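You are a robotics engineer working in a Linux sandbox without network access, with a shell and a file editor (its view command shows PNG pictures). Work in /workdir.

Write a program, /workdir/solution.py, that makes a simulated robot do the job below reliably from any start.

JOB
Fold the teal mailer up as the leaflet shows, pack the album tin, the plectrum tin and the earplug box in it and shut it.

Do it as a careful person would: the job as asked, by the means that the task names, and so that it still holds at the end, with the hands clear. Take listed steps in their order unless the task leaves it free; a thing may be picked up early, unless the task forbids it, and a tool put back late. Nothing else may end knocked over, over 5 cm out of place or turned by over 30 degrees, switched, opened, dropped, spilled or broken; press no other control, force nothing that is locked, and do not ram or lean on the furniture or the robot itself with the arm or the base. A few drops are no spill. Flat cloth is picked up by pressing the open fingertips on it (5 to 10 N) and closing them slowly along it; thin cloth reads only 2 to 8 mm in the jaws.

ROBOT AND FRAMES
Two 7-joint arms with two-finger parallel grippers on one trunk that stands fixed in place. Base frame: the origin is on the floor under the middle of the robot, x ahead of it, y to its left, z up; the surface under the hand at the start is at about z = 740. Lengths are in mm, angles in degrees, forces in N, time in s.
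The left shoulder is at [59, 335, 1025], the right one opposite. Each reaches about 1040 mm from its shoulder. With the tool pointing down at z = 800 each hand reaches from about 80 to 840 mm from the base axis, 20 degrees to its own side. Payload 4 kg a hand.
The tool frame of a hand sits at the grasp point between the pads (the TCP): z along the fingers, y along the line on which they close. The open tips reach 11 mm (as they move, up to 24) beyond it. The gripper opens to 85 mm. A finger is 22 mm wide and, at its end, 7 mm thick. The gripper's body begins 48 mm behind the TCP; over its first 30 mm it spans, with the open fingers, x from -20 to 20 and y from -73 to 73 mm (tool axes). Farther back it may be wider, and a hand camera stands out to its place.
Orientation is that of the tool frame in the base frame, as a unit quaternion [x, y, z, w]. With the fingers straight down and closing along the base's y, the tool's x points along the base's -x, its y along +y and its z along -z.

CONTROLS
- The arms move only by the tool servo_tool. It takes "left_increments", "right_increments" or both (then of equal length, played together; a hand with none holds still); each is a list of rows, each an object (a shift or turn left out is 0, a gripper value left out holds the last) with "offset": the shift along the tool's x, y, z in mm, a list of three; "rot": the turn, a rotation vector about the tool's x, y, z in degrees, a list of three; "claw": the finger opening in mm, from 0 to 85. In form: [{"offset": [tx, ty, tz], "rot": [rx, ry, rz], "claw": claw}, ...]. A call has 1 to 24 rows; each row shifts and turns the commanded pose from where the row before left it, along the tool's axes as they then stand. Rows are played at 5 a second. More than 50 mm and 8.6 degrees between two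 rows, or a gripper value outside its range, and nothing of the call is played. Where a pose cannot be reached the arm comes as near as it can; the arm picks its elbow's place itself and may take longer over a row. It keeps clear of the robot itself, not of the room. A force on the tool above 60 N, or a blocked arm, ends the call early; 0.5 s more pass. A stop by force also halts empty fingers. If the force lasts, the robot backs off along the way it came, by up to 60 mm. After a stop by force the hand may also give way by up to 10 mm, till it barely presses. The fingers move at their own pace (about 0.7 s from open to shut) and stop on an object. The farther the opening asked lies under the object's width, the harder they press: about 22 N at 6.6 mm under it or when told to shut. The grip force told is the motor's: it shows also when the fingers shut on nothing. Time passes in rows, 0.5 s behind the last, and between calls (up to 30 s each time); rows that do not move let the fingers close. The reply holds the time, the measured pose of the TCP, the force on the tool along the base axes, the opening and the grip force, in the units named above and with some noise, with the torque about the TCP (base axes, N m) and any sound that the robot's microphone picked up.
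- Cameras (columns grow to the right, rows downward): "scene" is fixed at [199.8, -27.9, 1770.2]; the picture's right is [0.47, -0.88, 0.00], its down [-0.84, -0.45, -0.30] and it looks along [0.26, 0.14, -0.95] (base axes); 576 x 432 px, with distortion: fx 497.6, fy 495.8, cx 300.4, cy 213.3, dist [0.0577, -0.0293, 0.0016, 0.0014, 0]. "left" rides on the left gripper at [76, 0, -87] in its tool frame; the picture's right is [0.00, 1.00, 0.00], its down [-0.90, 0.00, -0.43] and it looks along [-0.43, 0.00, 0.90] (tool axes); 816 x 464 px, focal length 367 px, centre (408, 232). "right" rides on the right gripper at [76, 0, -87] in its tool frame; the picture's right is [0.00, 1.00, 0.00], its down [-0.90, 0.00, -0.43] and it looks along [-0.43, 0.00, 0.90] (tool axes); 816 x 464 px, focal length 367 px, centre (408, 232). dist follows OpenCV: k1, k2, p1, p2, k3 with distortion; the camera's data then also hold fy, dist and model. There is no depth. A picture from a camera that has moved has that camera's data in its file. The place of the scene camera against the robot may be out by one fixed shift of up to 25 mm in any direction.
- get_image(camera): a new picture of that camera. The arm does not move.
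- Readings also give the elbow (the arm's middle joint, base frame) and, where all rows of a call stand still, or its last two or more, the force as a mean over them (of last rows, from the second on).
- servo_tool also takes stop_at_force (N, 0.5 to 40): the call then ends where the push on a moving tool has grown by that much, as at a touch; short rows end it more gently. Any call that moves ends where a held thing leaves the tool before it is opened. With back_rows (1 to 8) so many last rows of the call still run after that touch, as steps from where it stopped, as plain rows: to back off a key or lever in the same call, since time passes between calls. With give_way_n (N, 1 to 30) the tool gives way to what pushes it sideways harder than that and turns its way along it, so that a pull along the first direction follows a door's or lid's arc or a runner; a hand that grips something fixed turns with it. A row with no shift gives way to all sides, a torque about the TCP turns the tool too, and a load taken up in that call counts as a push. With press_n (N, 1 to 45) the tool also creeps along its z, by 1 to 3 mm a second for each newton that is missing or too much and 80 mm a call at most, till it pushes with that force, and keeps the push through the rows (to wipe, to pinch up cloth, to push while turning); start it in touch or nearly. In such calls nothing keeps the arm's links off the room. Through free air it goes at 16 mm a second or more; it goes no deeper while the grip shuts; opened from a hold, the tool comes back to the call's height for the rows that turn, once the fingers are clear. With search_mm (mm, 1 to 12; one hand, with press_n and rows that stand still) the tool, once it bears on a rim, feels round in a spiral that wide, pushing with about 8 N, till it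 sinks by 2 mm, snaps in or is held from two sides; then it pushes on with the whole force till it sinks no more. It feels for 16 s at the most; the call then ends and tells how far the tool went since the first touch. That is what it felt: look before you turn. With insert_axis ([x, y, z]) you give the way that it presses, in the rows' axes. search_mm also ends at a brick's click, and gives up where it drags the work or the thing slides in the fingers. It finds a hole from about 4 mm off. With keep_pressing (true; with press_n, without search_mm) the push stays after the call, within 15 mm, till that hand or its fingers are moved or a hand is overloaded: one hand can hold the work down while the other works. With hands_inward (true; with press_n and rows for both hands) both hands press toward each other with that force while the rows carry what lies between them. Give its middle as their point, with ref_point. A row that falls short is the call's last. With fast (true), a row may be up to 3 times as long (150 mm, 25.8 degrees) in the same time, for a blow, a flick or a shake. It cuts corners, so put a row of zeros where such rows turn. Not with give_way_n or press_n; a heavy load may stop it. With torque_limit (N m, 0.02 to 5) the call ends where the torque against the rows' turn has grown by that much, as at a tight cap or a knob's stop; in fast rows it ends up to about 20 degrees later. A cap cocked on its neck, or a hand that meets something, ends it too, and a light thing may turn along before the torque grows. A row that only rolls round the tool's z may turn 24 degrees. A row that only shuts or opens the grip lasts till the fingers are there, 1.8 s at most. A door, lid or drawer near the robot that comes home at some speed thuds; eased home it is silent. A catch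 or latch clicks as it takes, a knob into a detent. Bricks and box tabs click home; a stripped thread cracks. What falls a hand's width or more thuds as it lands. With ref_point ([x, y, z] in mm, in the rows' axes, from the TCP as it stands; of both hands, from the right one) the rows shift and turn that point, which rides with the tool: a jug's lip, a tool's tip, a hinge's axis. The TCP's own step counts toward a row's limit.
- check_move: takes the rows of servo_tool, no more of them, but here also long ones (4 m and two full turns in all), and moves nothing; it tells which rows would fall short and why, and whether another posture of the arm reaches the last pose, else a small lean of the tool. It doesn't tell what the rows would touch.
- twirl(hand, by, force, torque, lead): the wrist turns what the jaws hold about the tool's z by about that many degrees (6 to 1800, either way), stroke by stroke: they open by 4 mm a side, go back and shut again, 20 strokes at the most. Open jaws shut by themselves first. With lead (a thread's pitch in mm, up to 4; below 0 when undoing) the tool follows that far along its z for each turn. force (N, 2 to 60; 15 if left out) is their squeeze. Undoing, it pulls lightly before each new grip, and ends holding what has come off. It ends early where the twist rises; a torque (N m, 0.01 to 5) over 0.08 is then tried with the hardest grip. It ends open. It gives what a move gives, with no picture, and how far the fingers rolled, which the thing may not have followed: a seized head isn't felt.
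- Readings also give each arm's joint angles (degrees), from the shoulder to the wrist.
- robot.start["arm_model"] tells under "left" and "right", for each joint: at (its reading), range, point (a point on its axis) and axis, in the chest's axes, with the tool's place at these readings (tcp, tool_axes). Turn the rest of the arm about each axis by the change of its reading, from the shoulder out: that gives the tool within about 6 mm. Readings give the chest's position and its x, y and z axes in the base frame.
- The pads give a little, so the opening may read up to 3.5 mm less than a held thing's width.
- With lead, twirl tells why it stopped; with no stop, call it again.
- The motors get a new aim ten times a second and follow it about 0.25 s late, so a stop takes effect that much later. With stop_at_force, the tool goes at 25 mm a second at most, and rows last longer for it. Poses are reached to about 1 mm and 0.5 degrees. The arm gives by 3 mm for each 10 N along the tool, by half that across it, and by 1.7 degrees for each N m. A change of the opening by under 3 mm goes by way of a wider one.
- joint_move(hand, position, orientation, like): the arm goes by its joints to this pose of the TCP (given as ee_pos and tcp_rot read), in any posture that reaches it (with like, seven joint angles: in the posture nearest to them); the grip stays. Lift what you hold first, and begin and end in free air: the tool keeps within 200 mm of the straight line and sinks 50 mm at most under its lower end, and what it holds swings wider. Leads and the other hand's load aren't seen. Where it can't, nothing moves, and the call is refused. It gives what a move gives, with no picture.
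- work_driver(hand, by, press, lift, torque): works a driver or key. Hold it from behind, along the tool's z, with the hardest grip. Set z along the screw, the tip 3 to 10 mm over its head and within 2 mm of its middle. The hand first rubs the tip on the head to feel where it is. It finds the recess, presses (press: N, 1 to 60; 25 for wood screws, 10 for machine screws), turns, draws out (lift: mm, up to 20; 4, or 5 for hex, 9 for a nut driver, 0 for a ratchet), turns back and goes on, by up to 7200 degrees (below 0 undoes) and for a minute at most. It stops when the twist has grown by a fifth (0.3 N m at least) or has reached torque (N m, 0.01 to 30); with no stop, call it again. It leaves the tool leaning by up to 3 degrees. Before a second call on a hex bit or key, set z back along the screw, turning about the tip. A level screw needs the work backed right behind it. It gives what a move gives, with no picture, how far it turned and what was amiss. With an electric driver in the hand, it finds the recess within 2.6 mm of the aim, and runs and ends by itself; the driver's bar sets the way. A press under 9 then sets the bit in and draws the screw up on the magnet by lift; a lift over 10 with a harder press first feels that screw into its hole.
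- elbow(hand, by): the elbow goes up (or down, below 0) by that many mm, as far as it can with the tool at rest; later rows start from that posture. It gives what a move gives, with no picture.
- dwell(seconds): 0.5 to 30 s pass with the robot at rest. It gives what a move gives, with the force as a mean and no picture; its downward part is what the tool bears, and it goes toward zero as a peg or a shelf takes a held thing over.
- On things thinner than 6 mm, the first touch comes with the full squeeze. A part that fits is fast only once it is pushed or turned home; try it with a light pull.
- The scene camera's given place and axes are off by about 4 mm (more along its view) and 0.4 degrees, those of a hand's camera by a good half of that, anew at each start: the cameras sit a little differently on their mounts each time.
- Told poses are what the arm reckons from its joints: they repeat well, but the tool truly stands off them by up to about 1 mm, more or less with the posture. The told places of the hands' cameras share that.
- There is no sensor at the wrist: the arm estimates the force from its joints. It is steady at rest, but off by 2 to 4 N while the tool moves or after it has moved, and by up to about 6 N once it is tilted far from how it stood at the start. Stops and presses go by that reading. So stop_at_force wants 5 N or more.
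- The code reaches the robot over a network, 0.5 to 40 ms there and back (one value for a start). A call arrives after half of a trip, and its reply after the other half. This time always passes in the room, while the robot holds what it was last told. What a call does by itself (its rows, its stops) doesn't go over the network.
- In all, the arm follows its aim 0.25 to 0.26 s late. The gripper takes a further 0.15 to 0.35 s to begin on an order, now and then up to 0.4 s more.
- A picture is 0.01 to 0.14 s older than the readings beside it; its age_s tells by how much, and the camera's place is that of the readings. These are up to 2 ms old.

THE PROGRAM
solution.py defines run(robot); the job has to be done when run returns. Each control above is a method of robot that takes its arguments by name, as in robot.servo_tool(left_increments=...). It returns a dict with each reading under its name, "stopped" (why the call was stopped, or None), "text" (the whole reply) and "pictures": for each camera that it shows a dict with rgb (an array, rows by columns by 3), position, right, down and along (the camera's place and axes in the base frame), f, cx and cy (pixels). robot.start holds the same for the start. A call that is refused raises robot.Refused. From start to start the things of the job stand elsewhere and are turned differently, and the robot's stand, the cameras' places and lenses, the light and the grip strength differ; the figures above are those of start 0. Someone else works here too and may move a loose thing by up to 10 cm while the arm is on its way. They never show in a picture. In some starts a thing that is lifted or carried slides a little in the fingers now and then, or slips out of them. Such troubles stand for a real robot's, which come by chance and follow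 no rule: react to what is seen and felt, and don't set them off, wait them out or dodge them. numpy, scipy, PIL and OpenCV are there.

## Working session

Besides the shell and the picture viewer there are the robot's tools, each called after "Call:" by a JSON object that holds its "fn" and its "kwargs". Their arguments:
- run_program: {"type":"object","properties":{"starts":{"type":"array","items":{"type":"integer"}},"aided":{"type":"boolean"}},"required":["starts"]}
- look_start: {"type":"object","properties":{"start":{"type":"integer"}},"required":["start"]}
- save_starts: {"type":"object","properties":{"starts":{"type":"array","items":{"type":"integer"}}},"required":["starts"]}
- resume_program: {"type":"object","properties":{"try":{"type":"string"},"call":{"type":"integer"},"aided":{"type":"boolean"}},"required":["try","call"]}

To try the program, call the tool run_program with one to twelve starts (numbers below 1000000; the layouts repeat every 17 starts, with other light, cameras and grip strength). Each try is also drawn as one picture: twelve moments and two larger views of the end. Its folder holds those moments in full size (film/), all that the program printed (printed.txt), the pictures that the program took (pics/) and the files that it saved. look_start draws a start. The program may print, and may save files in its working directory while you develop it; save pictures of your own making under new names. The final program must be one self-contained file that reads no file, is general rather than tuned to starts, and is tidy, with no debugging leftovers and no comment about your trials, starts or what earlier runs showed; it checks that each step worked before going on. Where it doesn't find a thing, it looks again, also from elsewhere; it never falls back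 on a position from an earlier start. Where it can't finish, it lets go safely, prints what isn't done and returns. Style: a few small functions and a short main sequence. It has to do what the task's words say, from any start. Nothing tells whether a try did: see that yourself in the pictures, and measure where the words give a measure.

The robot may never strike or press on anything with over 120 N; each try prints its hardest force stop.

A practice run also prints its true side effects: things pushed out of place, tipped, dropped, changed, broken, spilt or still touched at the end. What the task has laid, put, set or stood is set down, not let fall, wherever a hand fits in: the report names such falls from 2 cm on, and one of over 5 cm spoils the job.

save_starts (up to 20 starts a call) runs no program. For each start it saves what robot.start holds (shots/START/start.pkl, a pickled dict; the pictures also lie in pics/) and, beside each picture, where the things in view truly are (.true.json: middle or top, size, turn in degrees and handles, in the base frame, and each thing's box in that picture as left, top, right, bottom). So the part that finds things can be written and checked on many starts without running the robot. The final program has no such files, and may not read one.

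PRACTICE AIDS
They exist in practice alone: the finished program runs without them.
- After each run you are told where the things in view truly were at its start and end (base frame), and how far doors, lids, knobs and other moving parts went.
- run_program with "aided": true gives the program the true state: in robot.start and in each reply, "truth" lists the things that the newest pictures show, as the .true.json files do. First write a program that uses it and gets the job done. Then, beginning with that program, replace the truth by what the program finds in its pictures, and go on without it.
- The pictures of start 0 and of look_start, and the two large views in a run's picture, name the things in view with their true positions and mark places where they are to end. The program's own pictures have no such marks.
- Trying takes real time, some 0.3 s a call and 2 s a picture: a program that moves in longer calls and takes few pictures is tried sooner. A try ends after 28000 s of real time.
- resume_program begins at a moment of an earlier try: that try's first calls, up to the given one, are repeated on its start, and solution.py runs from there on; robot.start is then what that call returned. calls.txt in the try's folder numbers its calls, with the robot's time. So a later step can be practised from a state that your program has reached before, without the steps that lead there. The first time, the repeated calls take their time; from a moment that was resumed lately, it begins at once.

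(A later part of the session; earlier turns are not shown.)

Call:
{"fn": "run_program", "kwargs": {"starts": [3], "aided": true}}

```text
start 3: the program ran to its end; ended at 30 s after 28 calls; force stops 0; side effects: none; picture: runs/002_start3/film.png
truly, at the start (base frame, mm): teal mailer middle [430.0, 30.0, 741.0], turned -63.0 degrees; album tin middle [358.0, 331.0, 748.0], turned -90.0 degrees; teal mailer inside top [434.0, 32.0, 743.0], turned -63.0 degrees; plectrum tin middle [478.0, 287.0, 748.0], turned 80.0 degrees; earplug box middle [456.0, -297.0, 748.0], turned -91.0 degrees; teal mailer right inner wall middle [520.0, -144.0, 741.0], turned to 0.0 degrees (shut 90.0, open 0.0); teal mailer right wall top middle [503.0, -110.0, 741.0], turned to 0.0 degrees (shut 90.0, open 0.0); teal mailer right outer wall middle [485.0, -76.0, 741.0], turned to -0.0 degrees (shut 90.0, open 0.0); teal mailer right back ear middle [556.0, -22.0, 741.0], turned to 0.0 degrees (shut 90.0, open 0.0); teal mailer right front ear middle [400.0, -103.0, 741.0], turned to -0.0 degrees (shut 90.0, open 0.0); leaflet middle [798.0, -107.0, 873.0], turned -95.0 degrees; teal mailer right lid wing middle [632.0, 24.0, 741.0], turned to 0.0 degrees (shut 90.0, open 0.0); teal mailer back wall middle [510.0, 71.0, 741.0], turned to -0.0 degrees (shut 90.0, open 0.0); teal mailer front wall middle [351.0, -11.0, 741.0], turned to 0.0 degrees (shut 90.0, open 0.0); teal mailer left lid wing middle [542.0, 199.0, 741.0], turned to 0.0 degrees (shut 90.0, open 0.0); teal mailer left back ear middle [461.0, 163.0, 741.0], turned to 0.0 degrees (shut 90.0, open 0.0)
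truly, at the end (base frame, mm): teal mailer middle [430.0, 30.0, 741.0], turned -63.0 degrees; album tin middle [358.0, 331.0, 748.0], turned -90.0 degrees; teal mailer inside top [434.0, 32.0, 743.0], turned -63.0 degrees; plectrum tin middle [478.0, 287.0, 748.0], turned 80.0 degrees; teal mailer front wall middle [351.0, -11.0, 741.0], turned to 0.0 degrees (shut 90.0, open 0.0); teal mailer right front ear middle [400.0, -103.0, 741.0], turned to -0.0 degrees (shut 90.0, open 0.0); teal mailer right outer wall middle [485.0, -76.0, 741.0], turned to -0.0 degrees (shut 90.0, open 0.0); teal mailer left front ear middle [304.0, 82.0, 741.0], turned to -0.0 degrees (shut 90.0, open 0.0); teal mailer back wall middle [510.0, 71.0, 741.0], turned to -0.0 degrees (shut 90.0, open 0.0); teal mailer left outer wall middle [375.0, 136.0, 741.0], turned to -0.0 degrees (shut 90.0, open 0.0); teal mailer right wall top middle [503.0, -110.0, 741.0], turned to 0.0 degrees (shut 90.0, open 0.0); teal mailer right back ear middle [556.0, -22.0, 741.0], turned to 0.0 degrees (shut 90.0, open 0.0); teal mailer left back ear middle [461.0, 163.0, 741.0], turned to 0.0 degrees (shut 90.0, open 0.0); teal mailer left wall top middle [358.0, 170.0, 741.0], turned to 0.0 degrees (shut 90.0, open 0.0); teal mailer right inner wall middle [520.0, -144.0, 741.0], turned to 0.0 degrees (shut 90.0, open 0.0); teal mailer left inner wall middle [340.0, 204.0, 741.0], turned to 0.0 degrees (shut 90.0, open 0.0)
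truly, parts that move: teal mailer right inner wall turns from 90 (shut) to 0 (open) degrees: 0 at the start, 0 to 0 on the way, 0 at the end; teal mailer right wall top turns from 90 (shut) to 0 (open) degrees: 0 at the start, 0 to 0 on the way, 0 at the end; teal mailer right outer wall turns from 90 (shut) to 0 (open) degrees: -0 at the start, -0 to -0 on the way, -0 at the end; teal mailer right back ear turns from 90 (shut) to 0 (open) degrees: 0 at the start, 0 to 0 on the way, 0 at the end; teal mailer right front ear turns from 90 (shut) to 0 (open) degrees: -0 at the start, -0 to -0 on the way, -0 at the end; teal mailer right lid wing turns from 90 (shut) to 0 (open) degrees: 0 at the start, 0 to 0 on the way, 0 at the end; teal mailer back wall turns from 90 (shut) to 0 (open) degrees: -0 at the start, -0 to -0 on the way, -0 at the end; teal mailer front wall turns from 90 (shut) to 0 (open) degrees: 0 at the start, 0 to 0 on the way, 0 at the end
, 748.0], "size": [60.0, 36.0, 16.0], "yaw": 80.0, "tilt": 0, "foot_top_z": [740.0, 756.0]}, {"name": "earplug box", "centre": [456.0, -297.0, 748.0], "size": [66.0, 42.0, 16.0], "yaw": -91.0, "tilt": 0, "foot_top_z": [740.0, 756.0]}, {"name": "teal mailer front wall", "centre": [351.0, -11.0, 741.0], "moves": "turns", "axis": [-0.46, 0.89, 0.0], "pivot": [382.0, 5.0, 741.0], "now": 0.0, "shut_open": [90.0, 0.0]}, {"name": "teal mailer right front ear", "centre": [400.0, -103.0, 741.0], "handles": [[411.0, -117.0, 741.0]], "moves": "turns", "axis": [-0.89, -0.46, 0.0], "pivot": [387.0, -82.0, 741.0], "now": -0.0, "shut_open": [90.0, 0.0]}, {"name": "teal mailer right outer wall", "centre": [485.0, -76.0, 741.0], "moves": "turns", "axis": [-0.89, -0.46, 0.0], "pivot": [468.0, -44.0, 741.0], "now": -0.0, "shut_open":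 [90.0, 0.0]}, {"name": "teal mailer left front ear", "centre": [304.0, 82.0, 741.0], "handles": [[299.0, 100.0, 741.0]], "moves": "turns", "axis": [0.89, 0.46, 0.0], "pivot": [313.0, 60.0, 741.0], "now": -0.0, "shut_open": [90.0, 0.0]}, {"name": "teal mailer back wall", "centre": [510.0, 71.0, 741.0], "moves": "turns", "axis": [0.46, -0.89, 0.0], "pivot": [478.0, 55.0, 741.0], "now": -0.0, "shut_open": [90.0, 0.0]}, {"name": "teal mailer left outer wall", "centre": [375.0, 136.0, 741.0], "moves": "turns", "axis": [0.89, 0.46, 0.0], "pivot": [392.0, 104.0, 741.0], "now": -0.0, "shut_open": [90.0, 0.0]}, {"name": "teal mailer right wall top", "centre": [503.0, -110.0, 741.0], "moves": "turns", "axis": [-0.89, -0.46, 0.0], "pivot": [501.0, -107.0, 741.0], "now": 0.0, "shut_open": [90.0, 0.0]}, {"name": "teal mailer right back ear", "centre": [556.0, -22.0, 741.0], "handles": [[561.0, -40.0, 741.0]], "moves": "turns", "axis": [-0.89, -0.46, 0.0], "pivot": [547.0, 1.0, 741.0], "now": 0.0, "shut_open": [90.0, 0.0]}, {"name": "teal mailer left back ear", "centre": [461.0, 163.0, 741.0], "handles": [[449.0, 177.0, 741.0]], "moves": "turns", "axis": [0.89, 0.46, 0.0], "pivot": [474.0, 142.0, 741.0], "now": 0.0, "shut_open": [90.0, 0.0]}, {"name": "teal mailer left wall top", "centre": [358.0, 170.0, 741.0], "moves": "turns", "axis": [0.89, 0.46, 0.0], "pivot": [359.0, 167.0, 741.0], "now": 0.0, "shut_open": [90.0, 0.0]}, {"name": "teal mailer right inner wall", "centre": [520.0, -144.0, 741.0], "handles": [[533.0, -168.0, 741.0]], "moves": "turns", "axis": [-0.89, -0.46, 0.0], "pivot": [504.0, -113.0, 741.0], "now": 0.0, "shut_open": [90.0, 0.0]}]
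taken
```

```bash
cd /workdir; ls runs/002_start3 runs/002_start3/*/; cat runs/002_start3/calls.txt; head -c 5000 runs/002_start3/printed.txt | tail -c 2500
```

```text
runs/002_start3:
calls.txt
film
film.png
pics
printed.txt
solution.py

runs/002_start3/film/:
00_0s.png
01_0s.png
02_7s.png
03_7s.png
04_14s.png
05_14s.png
06_21s.png
07_21s.png
08_28s.png
09_28s.png
10_30s.png
11_30s.png

runs/002_start3/pics/:
000_left.json
000_left.png
000_right.json
000_right.png
000_scene.json
000_scene.png
003_right.json
003_right.png
005_right.json
005_right.png
008_right.json
008_right.png
010_right.json
010_right.png
012_right.json
012_right.png
015_right.json
015_right.png
017_right.json
017_right.png
021_right.json
021_right.png
023_right.json
023_right.png
025_right.json
025_right.png
027_right.json
027_right.png
030_right.json
030_right.png
032_right.json
032_right.png
1 1.2 s servo_tool
2 2.5 s servo_tool
3 2.5 s get_image
4 4.5 s servo_tool
5 4.5 s get_image
6 7.3 s servo_tool
7 7.3 s get_image
8 9.6 s servo_tool
9 9.7 s get_image
10 12.0 s servo_tool
11 12.0 s get_image
12 14.3 s servo_tool
13 14.4 s get_image
14 15.9 s servo_tool
15 16.0 s get_image
16 18.7 s servo_tool
17 21.0 s servo_tool
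18 21.1 s get_image
19 22.6 s servo_tool
20 22.7 s get_image
21 23.9 s servo_tool
22 23.9 s get_image
23 25.5 s servo_tool
24 25.5 s get_image
25 27.7 s servo_tool
26 27.8 s get_image
27 29.5 s servo_tool
28 29.5 s get_image
"centre": [542.0, 199.0, 741.0], "handles": [[538.0, 228.0, 741.0]], "moves": "turns", "axis": [0.89, 0.46, 0.0], "pivot": [553.0, 175.0, 741.0], "now": 0.0, "shut_open": [90.0, 0.0]}, {"name": "teal mailer left back ear", "centre": [461.0, 163.0, 741.0], "handles": [[449.0, 177.0, 741.0]], "moves": "turns", "axis": [0.89, 0.46, 0.0], "pivot": [474.0, 142.0, 741.0], "now": 0.0, "shut_open": [90.0, 0.0]}]
clock: 2.5
left_ee_pos: [449.8, 399.7, 1099.9]
left_tcp_rot: [0.0, 1.0, 0.0, -0.001]
left_wrist_force: [2.1, -1.7, 0.2]
left_ft_torque: [0.19, 0.26, 0.05]
left_gripper_width: 85.1
left_grip_force: 0.0
left_joint angles: [-53.0, 20.9, -62.2, 82.2, 18.4, 87.8, 171.8]
left_elbow: [139.9, 451.1, 1420.1]
right_ee_pos: [675.1, -96.5, 1075.7]
right_tcp_rot: [0.043, 0.969, -0.013, 0.242]
right_wrist_force: [-0.6, -0.5, 0.3]
right_ft_torque: [0.0, -0.15, -0.15]
right_gripper_width: 85.1
right_grip_force: 0.1
right_joint angles: [11.9, 34.6, -31.1, 64.3, 38.6, 66.3, 129.8]
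right_elbow: [293.1, -287.0, 1373.1]
right joints allow a turn about the tool's z of: [360.0, -50.0]
chest position: [0.1, -0.0, 1024.9]
chest axes: [[1.0, 0.0, -0.0001], [0.0, 1.0, 0.0], [0.0001, 0.0, 1.0]]
clock: 4.5
left_ee_pos: [450.0, 400.0, 1100.1]
left_tcp_rot: [0.0, 1.0, 0.0, -0.001]
left_wrist_force: [0.7, 0.5, -3.0]
left_ft_torque: [-0.16, 0.07, -0.01]
left_gripper_width: 85.1
left_grip_force: 0.0
left_joint angles: [-53.1, 20.9, -62.2, 82.2, 18.4, 87.8, 171.8]
left_elbow: [139.9, 451.1, 1420.1]
right_ee_pos: [809.3, -16.4, 1028.6]
right_tcp_rot: [0.041, 0.967, -0.008, 0.251]
right_wrist_force: [0.6, 2.3, -0.6]
right_ft_torque: [-0.43, -0.16, -0.24]
right_gripper_width: 85.1
right_grip_force: 0.0
right_joint angles: [28.1, 67.9, -26.5, 1.5, 41.6, 85.9, 148.5]
right_elbow: [405.8, -152.2, 1185.9]
right hand out of reach, approached as far as the arm can: row 5 (row 5: joint 4 at its end (1 is at the shoulder); short by 18.0 mm and 0.0 degrees)
right joints allow a turn about the tool's z of: [320.0, -20.0]
chest position: [0.0, -0.0, 1024.9]
chest axes: [[1.0, 0.0, 0.0], [0.0, 1.0, 0.0], [0.0, 0.0, 1.0]]
clock: 7.3
left_ee_pos: [450.0, 400.0, 1100.0]
left_tcp_rot: [0.0, 1.0, 0.0, -0.001]
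left_wrist_force: [1.3, -0.1, -1.6]
left_ft_torque: [-0.15, 0.17, -0.03]
left_gripper_width: 85.1
left_grip_force: 0.1
left_joint angles: [-53.1, 20.9, -62.2, 82.2, 18.4, 87.8, 171.8]
left_elbow: [139.9, 451.1, 1420.1]
right_ee_pos: [806.9, -207.1, 1022.6]
right_tcp_rot: [0.043, 0.969, -0.009, 0.244]
righ
```

View /workdir/runs/002_start3/film.png

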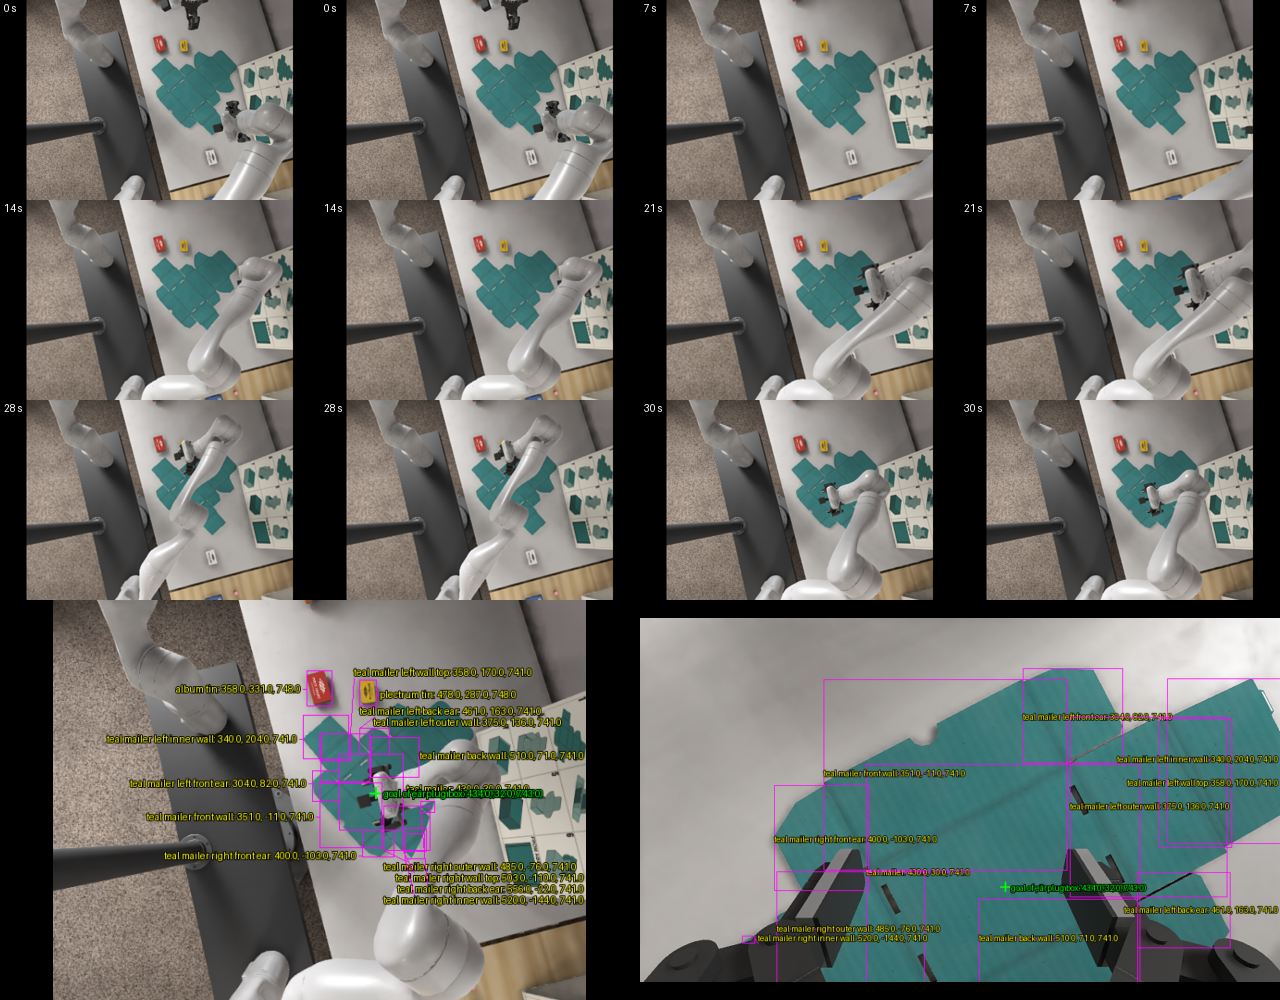

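```bash
cd /workdir; cat > dev/mont.py <<'EOF'
import sys,cv2,numpy as np,glob,os
# mont.py out cols scale [rot] files...
out,cols,sc=sys.argv[1],int(sys.argv[2]),float(sys.argv[3]); fs=sys.argv[4:]
rot=False
if fs[0]=='rot': rot=True; fs=fs[1:]
ims=[]
for f in fs:
    im=cv2.imread(f)
    if rot and 'scene' not in f: im=im[::-1,::-1].copy()
    im=cv2.resize(im,None,fx=sc,fy=sc,interpolation=cv2.INTER_CUBIC if sc>1 else cv2.INTER_AREA)
    cv2.putText(im,os.path.basename(f)[:-4],(3,14),0,.5,(0,255,255),1); ims.append(im)
H=max(i.shape[0] for i in ims); W=max(i.shape[1] for i in ims)
rows=(len(ims)+cols-1)//cols
M=np.zeros((rows*H,cols*W,3),np.uint8)
for k,im in enumerate(ims): M[k//cols*H:k//cols*H+im.shape[0],k%cols*W:k%cols*W+im.shape[1]]=im
cv2.imwrite(out,M)
EOF
P=runs/002_start3/pics; python3 dev/mont.py /tmp/a.png 2 1.15 rot $P/005_right.png $P/008_right.png $P/010_right.png $P/012_right.png $P/015_right.png $P/003_right.png
```

```text
(no output)
```

View /tmp/a.png

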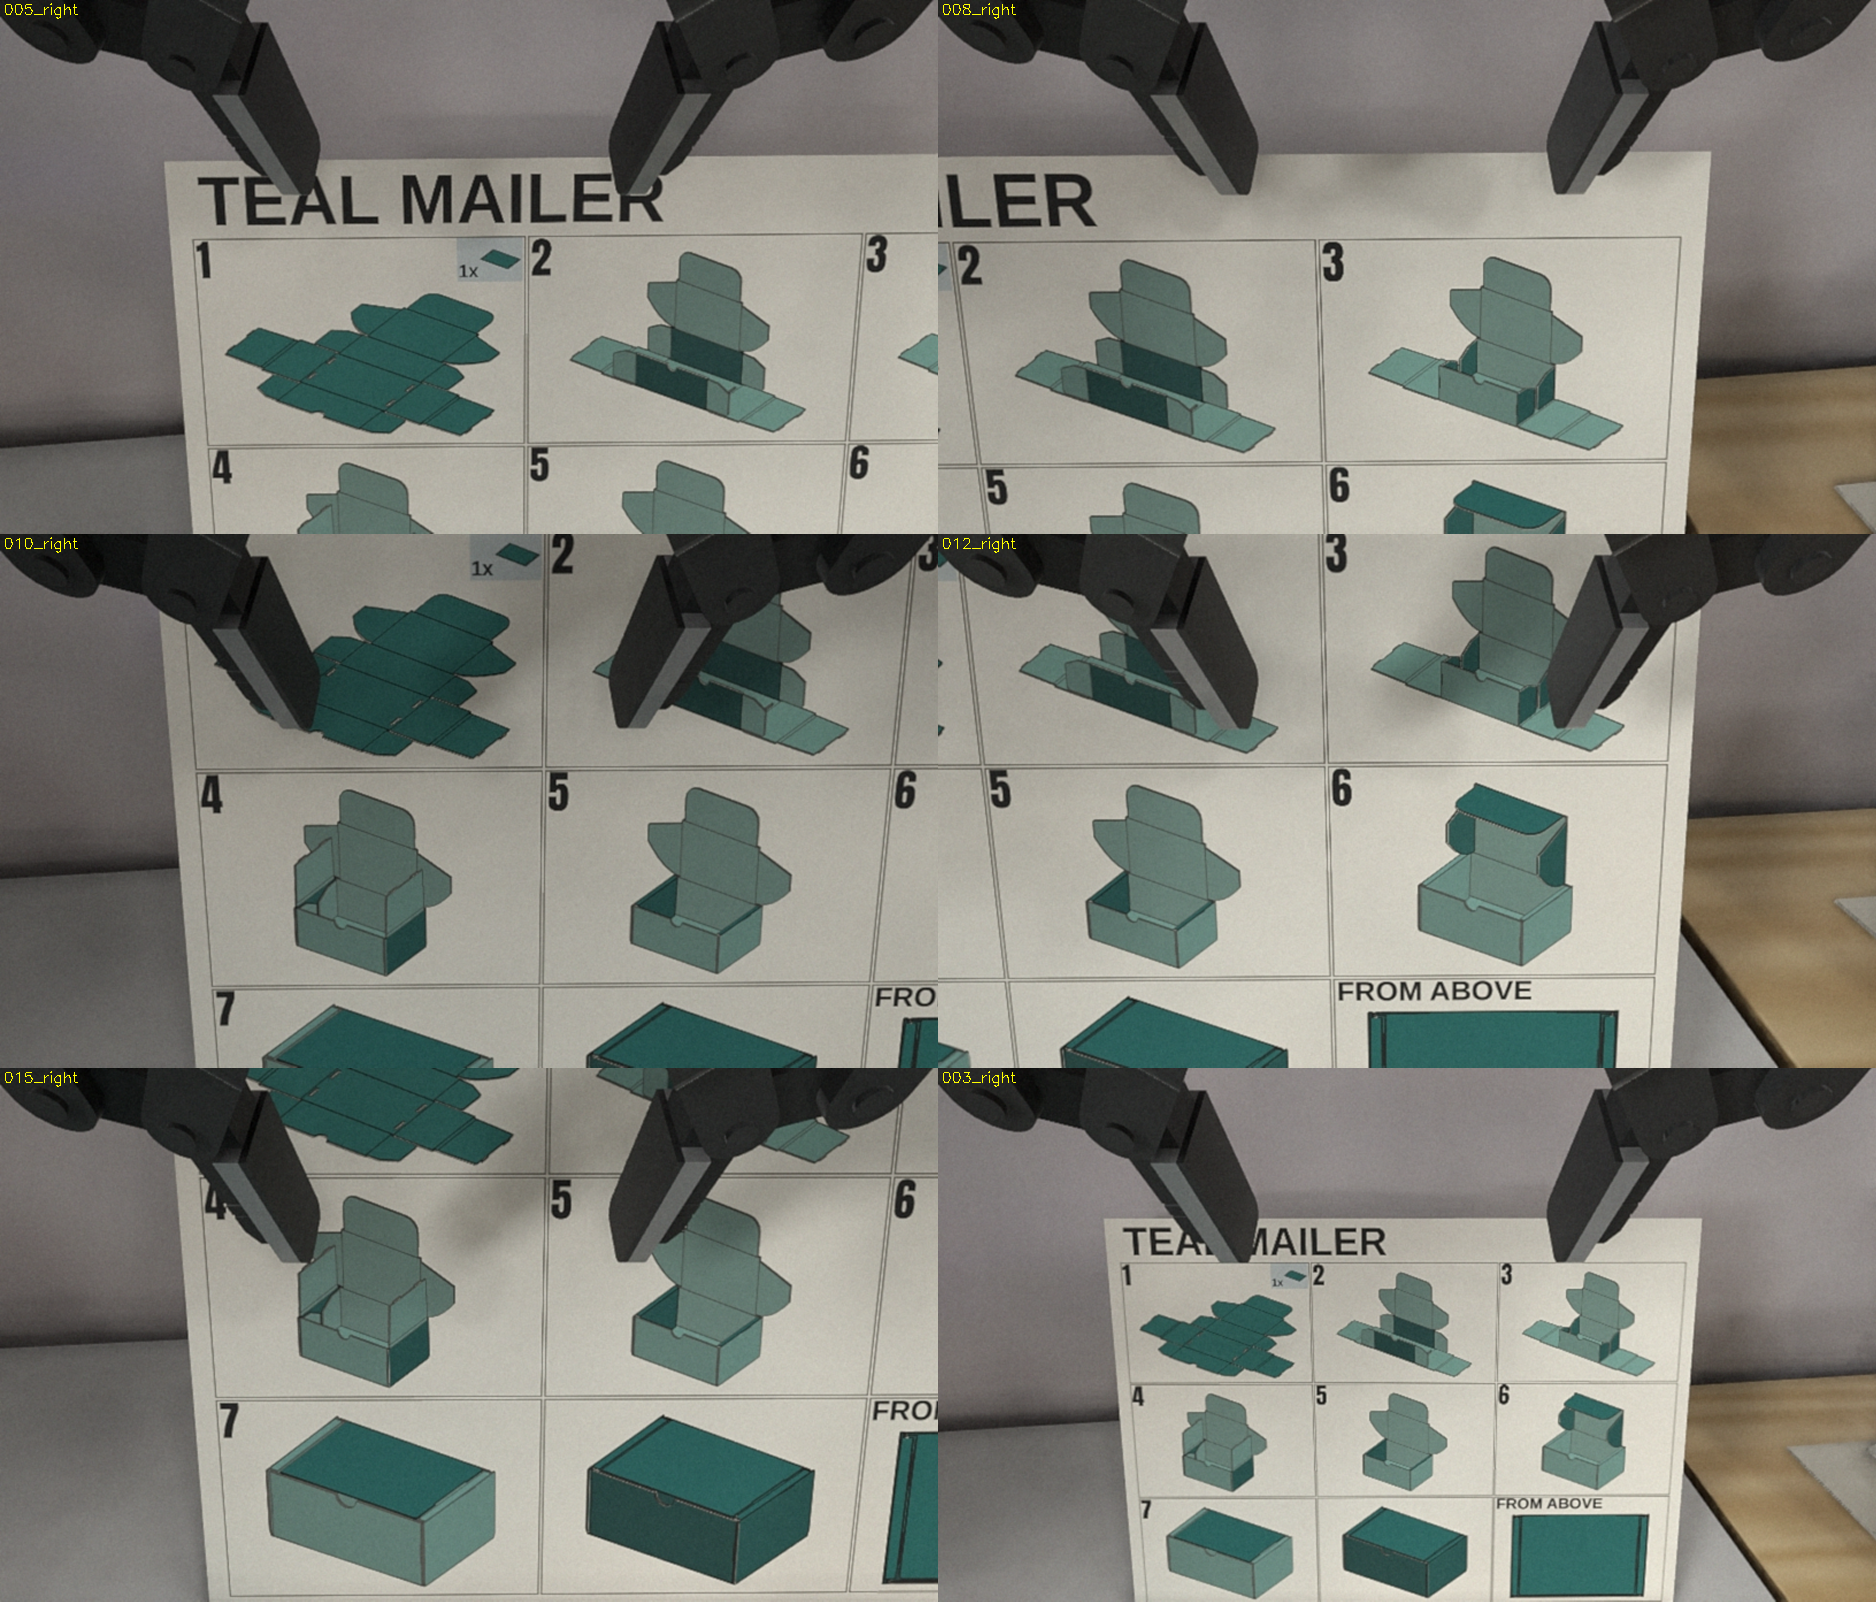

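```bash
cd /workdir; cat > dev/ortho.py <<'EOF'
import cv2,numpy as np,json,sys
def load(f):
    d=json.load(open(f+'.json')); d['rgb']=cv2.imread(f+'.png')[:,:,::-1].copy()
    for k in ('position','right','down','along'): d[k]=np.array(d[k])
    return d
def proj(c,P):
    d=P-c['position']; z=d@c['along']; x=d@c['right']/z; y=d@c['down']/z
    if 'dist' in c:
        k1,k2,p1,p2,k3=c['dist']; r=x*x+y*y; g=1+k1*r+k2*r*r+k3*r**3
        x,y=x*g+2*p1*x*y+p2*(r+2*x*x), y*g+p1*(r+2*y*y)+2*p2*x*y
    return np.stack([c['f']*x+c['cx'],c.get('fy',c['f'])*y+c['cy']],-1)
def ortho(c,o,yaw,xr,yr,s,z=743):
    X,Y=np.meshgrid(np.arange(xr[0],xr[1],1/s),np.arange(yr[1],yr[0],-1/s))
    a=np.radians(yaw); P=np.stack([o[0]+X*np.cos(a)-Y*np.sin(a),o[1]+X*np.sin(a)+Y*np.cos(a),X*0+z],-1)
    uv=proj(c,P).astype(np.float32)-.5
    return cv2.remap(c['rgb'],uv[...,0],uv[...,1],cv2.INTER_CUBIC)
def grid(im,xr,yr,s,st=20):
    im=im[:,:,::-1].copy(); ov=im.copy()
    for x in range(-(-xr[0]//st)*st,xr[1],st):
        u=int((x-xr[0])*s); cv2.line(ov,(u,0),(u,im.shape[0]),(0,0,255),1); 
    for y in range(-(-yr[0]//st)*st,yr[1],st):
        v=int((yr[1]-y)*s); cv2.line(ov,(0,v),(im.shape[1],v),(0,0,255),1)
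    im=cv2.addWeighted(im,.8,ov,.2,0)
    for x in range(-(-xr[0]//st)*st,xr[1],st): cv2.putText(im,str(x),(int((x-xr[0])*s)+2,12),0,.4,(0,0,255))
    for y in range(-(-yr[0]//st)*st,yr[1],st): cv2.putText(im,str(y),(2,int((yr[1]-y)*s)-2),0,.4,(0,0,255))
    return im
EOF
python3 - <<'EOF'
import sys; sys.path.insert(0,'dev')
from ortho import *
# pivots in the mailer frame, averaged over all starts
acc={}
for s in range(17):
    T={}
    for c in ['scene','left','right']:
        for t in json.load(open(f'shots/{s}/pics/000_{c}.true.json'))['things']: T[t['name']]=t
    m=T['teal mailer']; 
    ax=[t for n,t in T.items() if 'right' in n and 'axis' in t][0]['axis']
    a=np.arctan2(-ax[1],-ax[0])-np.pi/2
    R=np.array([[np.cos(a),np.sin(a),0],[-np.sin(a),np.cos(a),0],[0,0,1]])
    for n,t in T.items():
        if 'pivot' in t:
            acc.setdefault(n,[]).append(np.concatenate([R@(np.array(t['pivot'])-m['centre']),R@(np.array(t['centre'])-m['centre']),R@(np.array(t.get('handles',[m['centre']])[0])-m['centre']),t['shut_open']]))
for n in sorted(acc): print(n,len(acc[n]),np.mean(acc[n],0).round(1))
P='runs/002_start3/pics/'
xr,yr=(-250,250),(-140,310)
im=ortho(load(P+'021_right'),(430.3,30),-62.7,xr,yr,3)
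cv2.imwrite('/tmp/a.png',grid(np.clip(im*1.4,0,255).astype(np.uint8),xr,yr,3))
EOF
P=runs/002_start3/pics; python3 dev/mont.py /tmp/b.png 2 1.1 rot $P/023_right.png $P/025_right.png $P/027_right.png $P/030_right.png
```

```text
teal mailer back wall 15 [-0.  54.   0.  -0.  89.9  0.   0.   0.   0.  90.   0. ]
teal mailer front wall 11 [  0.1 -53.9   0.    0.2 -89.1   0.    0.    0.    0.   90.    0. ]
teal mailer left back ear 9 [ -79.8   90.2    0.  -103.8   88.     0.  -122.    84.2    0.    90.
    0. ]
teal mailer left front ear 11 [ -80.   -90.1    0.  -104.   -88.     0.  -121.7  -84.2    0.    90.
    0. ]
teal mailer left inner wall 10 [-1.613e+02  0.000e+00  0.000e+00 -1.961e+02  1.000e-01  0.000e+00
 -2.234e+02 -1.000e-01  0.000e+00  9.000e+01  0.000e+00]
teal mailer left lid wing 8 [ -72.1  175.9    0.   -98.3  177.1    0.  -126.   186.8    0.    90.
    0. ]
teal mailer left outer wall 14 [-8.340e+01 -0.000e+00  0.000e+00 -1.189e+02 -1.000e-01  0.000e+00
  0.000e+00  0.000e+00  0.000e+00  9.000e+01  0.000e+00]
teal mailer left wall top 12 [-154.3    0.     0.  -158.     0.2    0.     0.     0.     0.    90.
    0. ]
teal mailer lid 9 [1.000e-01 1.251e+02 0.000e+00 1.000e-01 1.775e+02 0.000e+00 0.000e+00
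 0.000e+00 0.000e+00 9.000e+01 0.000e+00]
teal mailer right back ear 16 [ 79.9  90.4   0.  103.9  88.1   0.  122.   84.4   0.   90.    0. ]
teal mailer right front ear 12 [ 79.9 -90.2   0.  104.1 -88.    0.  121.9 -84.2   0.   90.    0. ]
teal mailer right inner wall 15 [ 1.611e+02  1.000e-01  0.000e+00  1.960e+02 -0.000e+00  0.000e+00
  2.233e+02  1.000e-01  0.000e+00  9.000e+01  0.000e+00]
teal mailer right lid wing 12 [ 72.1 175.9   0.   98.3 177.1   0.  126.1 186.7   0.   90.    0. ]
teal mailer right outer wall 15 [8.32e+01 1.00e-01 0.00e+00 1.19e+02 1.00e-01 0.00e+00 0.00e+00 0.00e+00
 0.00e+00 9.00e+01 0.00e+00]
teal mailer right wall top 13 [154.3   0.    0.  157.8   0.2   0.    0.    0.    0.   90.    0. ]
teal mailer tuck flap 3 [-1.000e-01  2.295e+02  0.000e+00  0.000e+00  2.614e+02  0.000e+00
 -3.000e-01  2.855e+02  0.000e+00  9.000e+01  0.000e+00]
```

View /tmp/a.png

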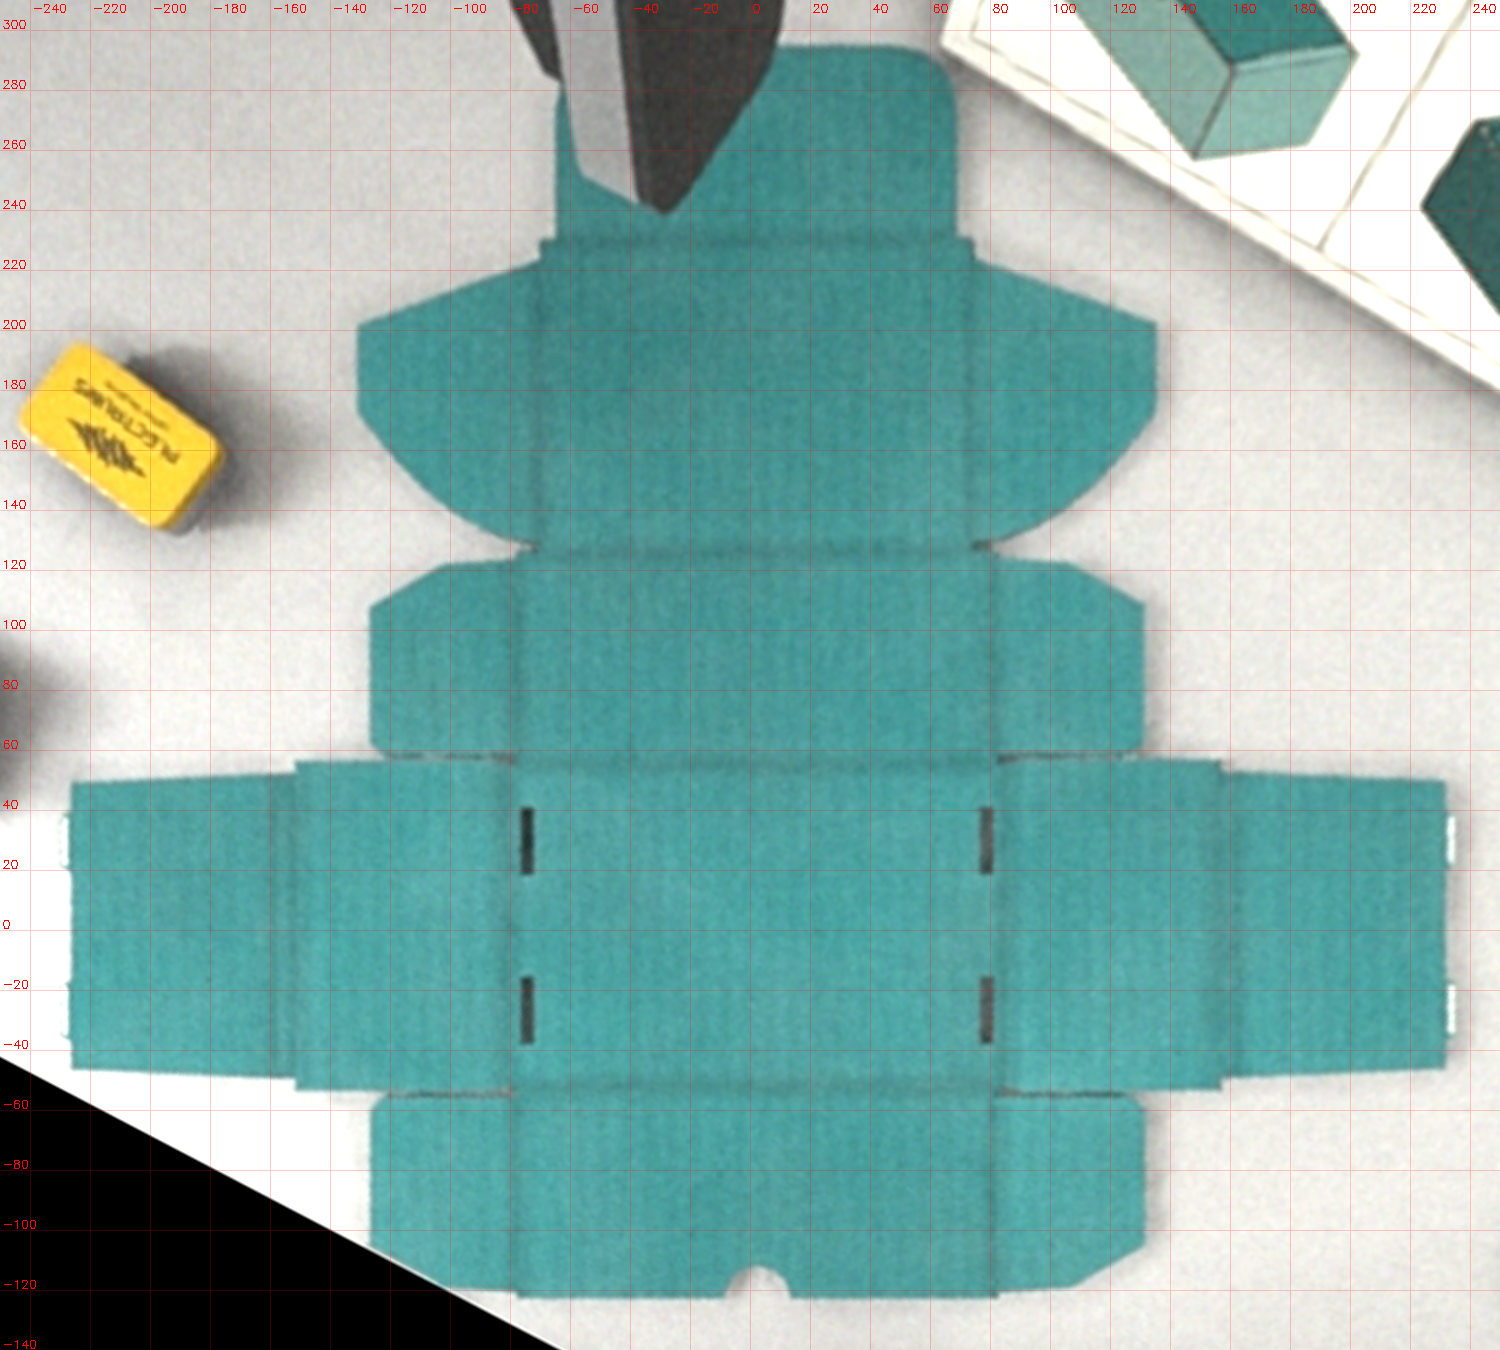

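View /tmp/b.png

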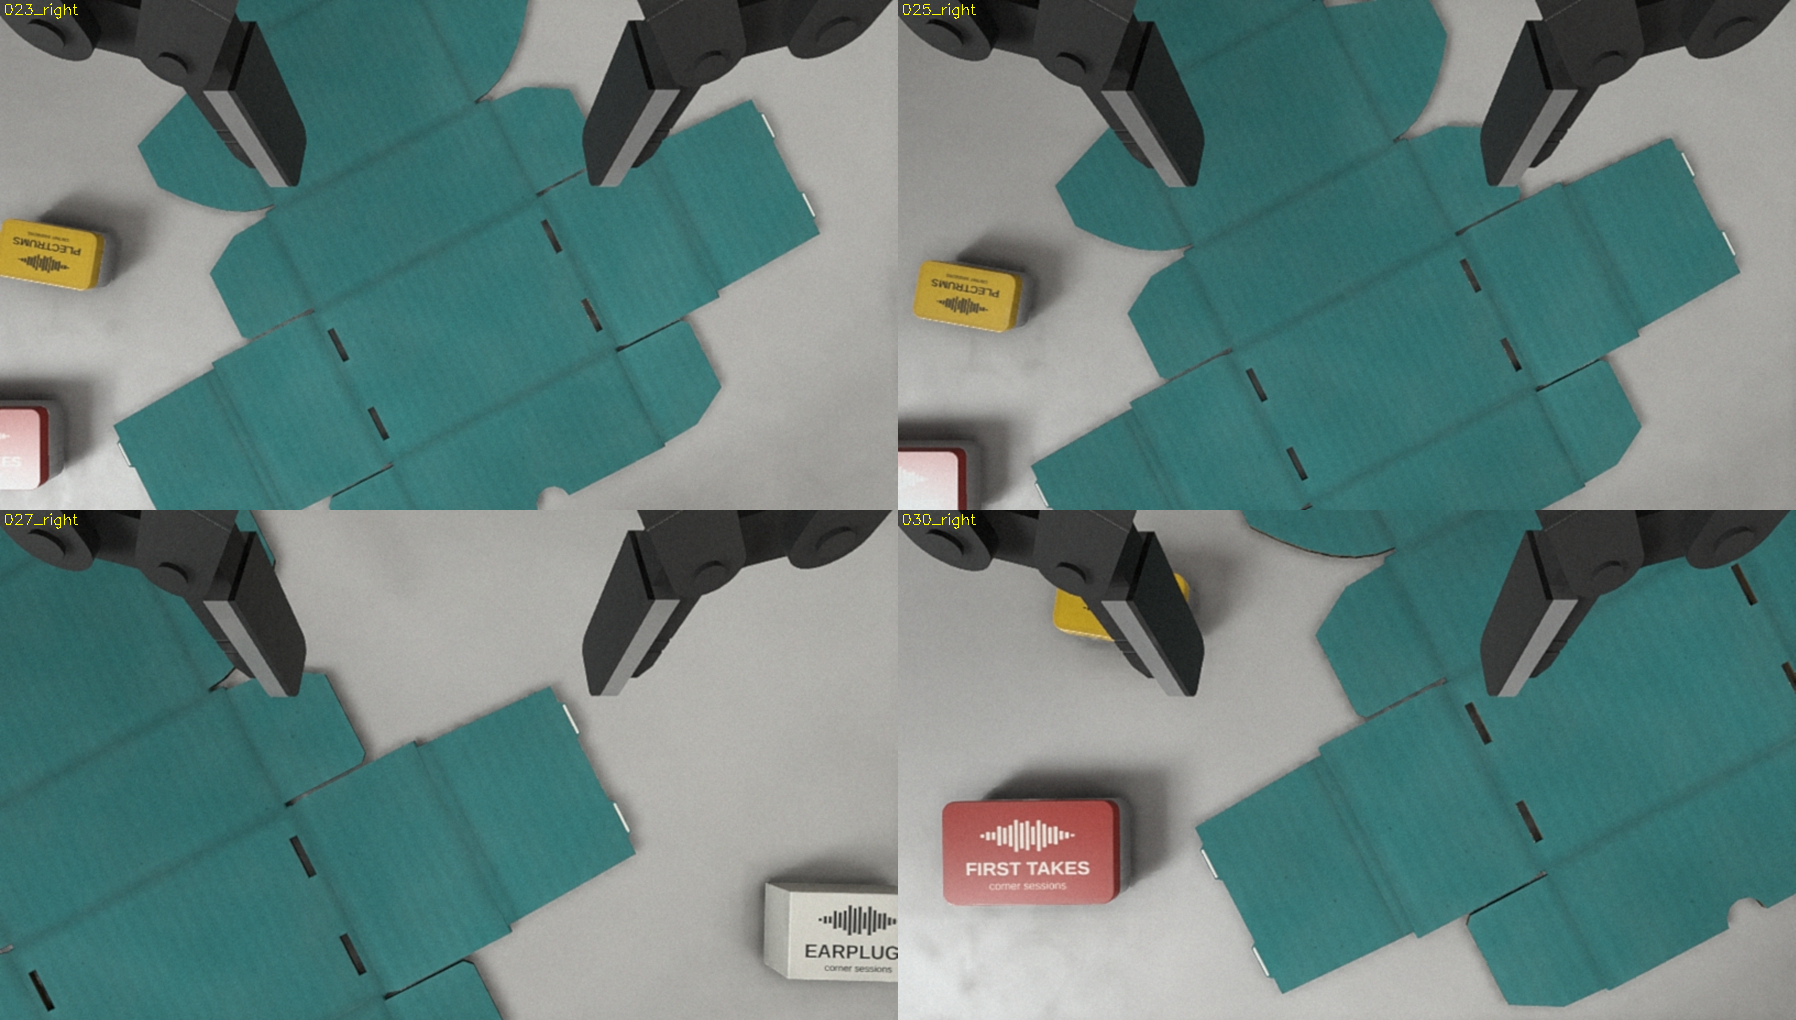

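```bash
cd /workdir; cat > dev/lib1.py <<'EOF'
import numpy as np, json, pickle
from scipy.spatial.transform import Rotation as Rot
A=np.array
def frame(z, y):
    z=A(z,float); z/=np.linalg.norm(z); y=A(y,float); y-=z*(y@z); y/=np.linalg.norm(y)
    return np.column_stack([np.cross(y,z),y,z])
def turn(axis,deg):
    axis=A(axis,float); return Rot.from_rotvec(axis/np.linalg.norm(axis)*deg,degrees=True).as_matrix()
X,Y,Z=np.eye(3)
LOG=open('log.txt','w')
def log(*a):
    print(*[np.round(x,1).tolist() if isinstance(x,(np.ndarray,float)) else x for x in a],file=LOG,flush=True)
class Rig:
    def __init__(s,robot):
        s.r=robot; s.last=robot.start; s.n=0
        s.cmd={h:s.wpose(h) for h in ('left','right')}
        s.o=np.zeros(3); s.B=np.eye(3)
    def wpose(s,h): return A(s.last[h+'_ee_pos']), Rot.from_quat(s.last[h+'_tcp_rot']).as_matrix()
    def pose(s,h):
        p,M=s.wpose(h); return s.B.T@(p-s.o), s.B.T@M
    def aim(s,h):
        p,M=s.cmd[h]; return s.B.T@(p-s.o), s.B.T@M
    def force(s,h): return s.B.T@A(s.last[h+'_wrist_force'])
    def rows(s,h,way,step=40,deg=8):
        p0,M0=s.cmd[h]; rows=[]; poses=[]
        for w in way:
            p=s.o+s.B@A(w[0],float); M=s.B@w[1]
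            rv=Rot.from_matrix(M0.T@M).as_rotvec(degrees=True)
            n=int(max(1,np.ceil(np.linalg.norm(p-p0)/step),np.ceil(np.linalg.norm(rv)/deg)))
            for i in range(n):
                row={'offset':(M0.T@(p-p0)/n).tolist(),'rot':(rv/n).tolist()}
                if len(w)>2 and w[2] is not None: row['claw']=float(w[2])
                M0=M0@Rot.from_rotvec(rv/n,degrees=True).as_matrix()
                rows.append(row); poses.append((p0+(p-p0)*(i+1)/n,M0))
            p0=p
        return rows,poses
    def go(s,h,way,step=40,deg=8,tag='',**kw):
        rows,poses=s.rows(h,way,step,deg)
        for i in range(0,len(rows),24):
            s.last=s.r.servo_tool(**{h+'_increments':rows[i:i+24]},**kw); s.n+=1
            s.cmd[h]=poses[min(i+23,len(rows)-1)]
            s.show(h,tag)
            if s.last['stopped'] or 'press_n' in kw:
                s.cmd[h]=s.wpose(h); break
        return s.last
    def jm(s,h,p,M,like=None):
        kw={'like':like} if like is not None else {}
        s.last=s.r.joint_move(hand=h,position=(s.o+s.B@A(p,float)).tolist(),orientation=Rot.from_matrix(s.B@M).as_quat().tolist(),**kw); s.n+=1
        s.cmd[h]=s.wpose(h); s.show(h,'jm')
    def show(s,h,tag=''):
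        o='left' if h=='right' else 'right'
        extra=[l for l in s.last['text'].split('\n') if not l.startswith(('left_','right_','chest','clock')) and 'joints allow' not in l]
        log(s.n,tag,h,'p',s.pose(h)[0],'err',s.pose(h)[0]-s.aim(h)[0],'F',s.force(h),'w',s.last[h+'_gripper_width'],'| oF',s.force(o),'oerr',s.pose(o)[0]-s.aim(o)[0],s.last['stopped'] or '',*extra)
    def pic(s,c='scene'):
        r=s.r.get_image(camera=c); s.n+=1; s.tr=r.get('truth'); s.truth(r); return r['pictures'][c]
    def truth(s,r=None):
        T=(r or s.last).get('truth')
        if T is None: return
        if isinstance(T,dict): T=T['things']
        log('   T',*[(''.join(w[0] for w in t['name'].split()[2:])+'=%g'%t['now']) if 'now' in t else (t['centre'],t['yaw'],t['tilt']) for t in T if 'now' in t or t['name']=='teal mailer'])
    def true_frame(s,T):
        if isinstance(T,dict): T=T['things']
        piv={'back wall':(0,54),'front wall':(0,-54),'lid':(0,125.1),'tuck flap':(0,229.5)}
        for n,g in (('left',-1),('right',1)):
            for k,v in {'back ear':(79.9,90.2),'front ear':(79.9,-90.2),'inner wall':(161.2,0),'lid wing':(72.1,175.9),'outer wall':(83.3,0),'wall top':(154.3,0)}.items(): piv[n+' '+k]=(g*v[0],v[1])
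        a=A([complex(*piv[t['name'][12:]]) for t in T if 'pivot' in t and t['name'][12:] in piv]); b=A([complex(*t['pivot'][:2]) for t in T if 'pivot' in t and t['name'][12:] in piv])
        q=np.sum((b-b.mean())*np.conj(a-a.mean())); q/=abs(q); o=b.mean()-q*a.mean()
        s.o=A([o.real,o.imag,740]); s.B=turn(Z,np.degrees(np.angle(q))); log('frame',s.o,np.degrees(np.angle(q)))
def down(cam):
    "tool straight down with the camera toward this heading"
    return turn(Z,cam)@np.diag([1.,-1,-1])
EOF
cat dev/lib1.py > solution.py; cat >> solution.py <<'EOF'
def run(robot):
    r=Rig(robot)
    log([k for k in robot.start], [k for k in dir(robot) if not k.startswith('_')])
    # pictures of the right hand
    Ct=A([[0,1,0],[-.9027,0,-.4302],[-.4302,0,.9027]]).T
    C=np.column_stack([[-1,0,0],[0,0,-1],[0,-1,0]]); M=Rot.from_matrix(C@Ct.T).as_matrix()
    r.go('right',[([480,-60,950],down(180),85)])
    r.jm('left',A([480,260,1050])-M@[76,0,-87],M)
    r.pic('left'); log(r.last['text'])
    r.go('right',[([480,-60,950],down(90),85)]); r.pic('left')
    r.go('right',[([480,-60,950],down(90),0)]); r.pic('left')
    r.go('right',[([480,-60,950],down(0),0)]); r.pic('left')
    r.go('right',[([480,-60,950],down(-90),0)]); r.pic('left'); log(r.last['text'])
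    r.true_frame(robot.start['truth'])
    r.go('right',[([200,-100,200],down(0),0)])
    ML=turn(Y,-35)@down(-90)
    r.jm('left',[-100,10,150],ML)
    r.go('left',[([-70,10,45],ML,0)])
    r.go('left',[([-70,10,15],ML,0)],step=2,stop_at_force=6)
    r.last=robot.dwell(seconds=1); r.show('left','dwell')
    p,M=r.aim('left')
    r.go('left',[(p,M)]*3)
    r.go('left',[(p-Z,M)]*3)
    r.go('left',[(p-2*Z,M)]*3)
    r.go('left',[(p-2*Z,M)]*3)
    r.go('left',[(p-2*Z,M)]*3)
    MR=down(0)
    r.go('right',[([50,-140,50],MR,0)])
    r.go('right',[([50,-140,15],MR,0)],step=2,stop_at_force=6)
    p,M=r.aim('right')
    for dz in (0,-1,-2,-1,0,.5,1,1.5): r.go('right',[(p+dz*Z,M)]*3,tag=str(dz))
    r.truth(); r.pic('left'); r.pic('right'); r.pic()
    rows,_=r.rows('right',[([50,-54,100],MR),([50,0,100],MR),([-50,0,100],MR)],step=15)
    log(robot.check_move(right_increments=rows))
EOF
```

```text
(no output)
```

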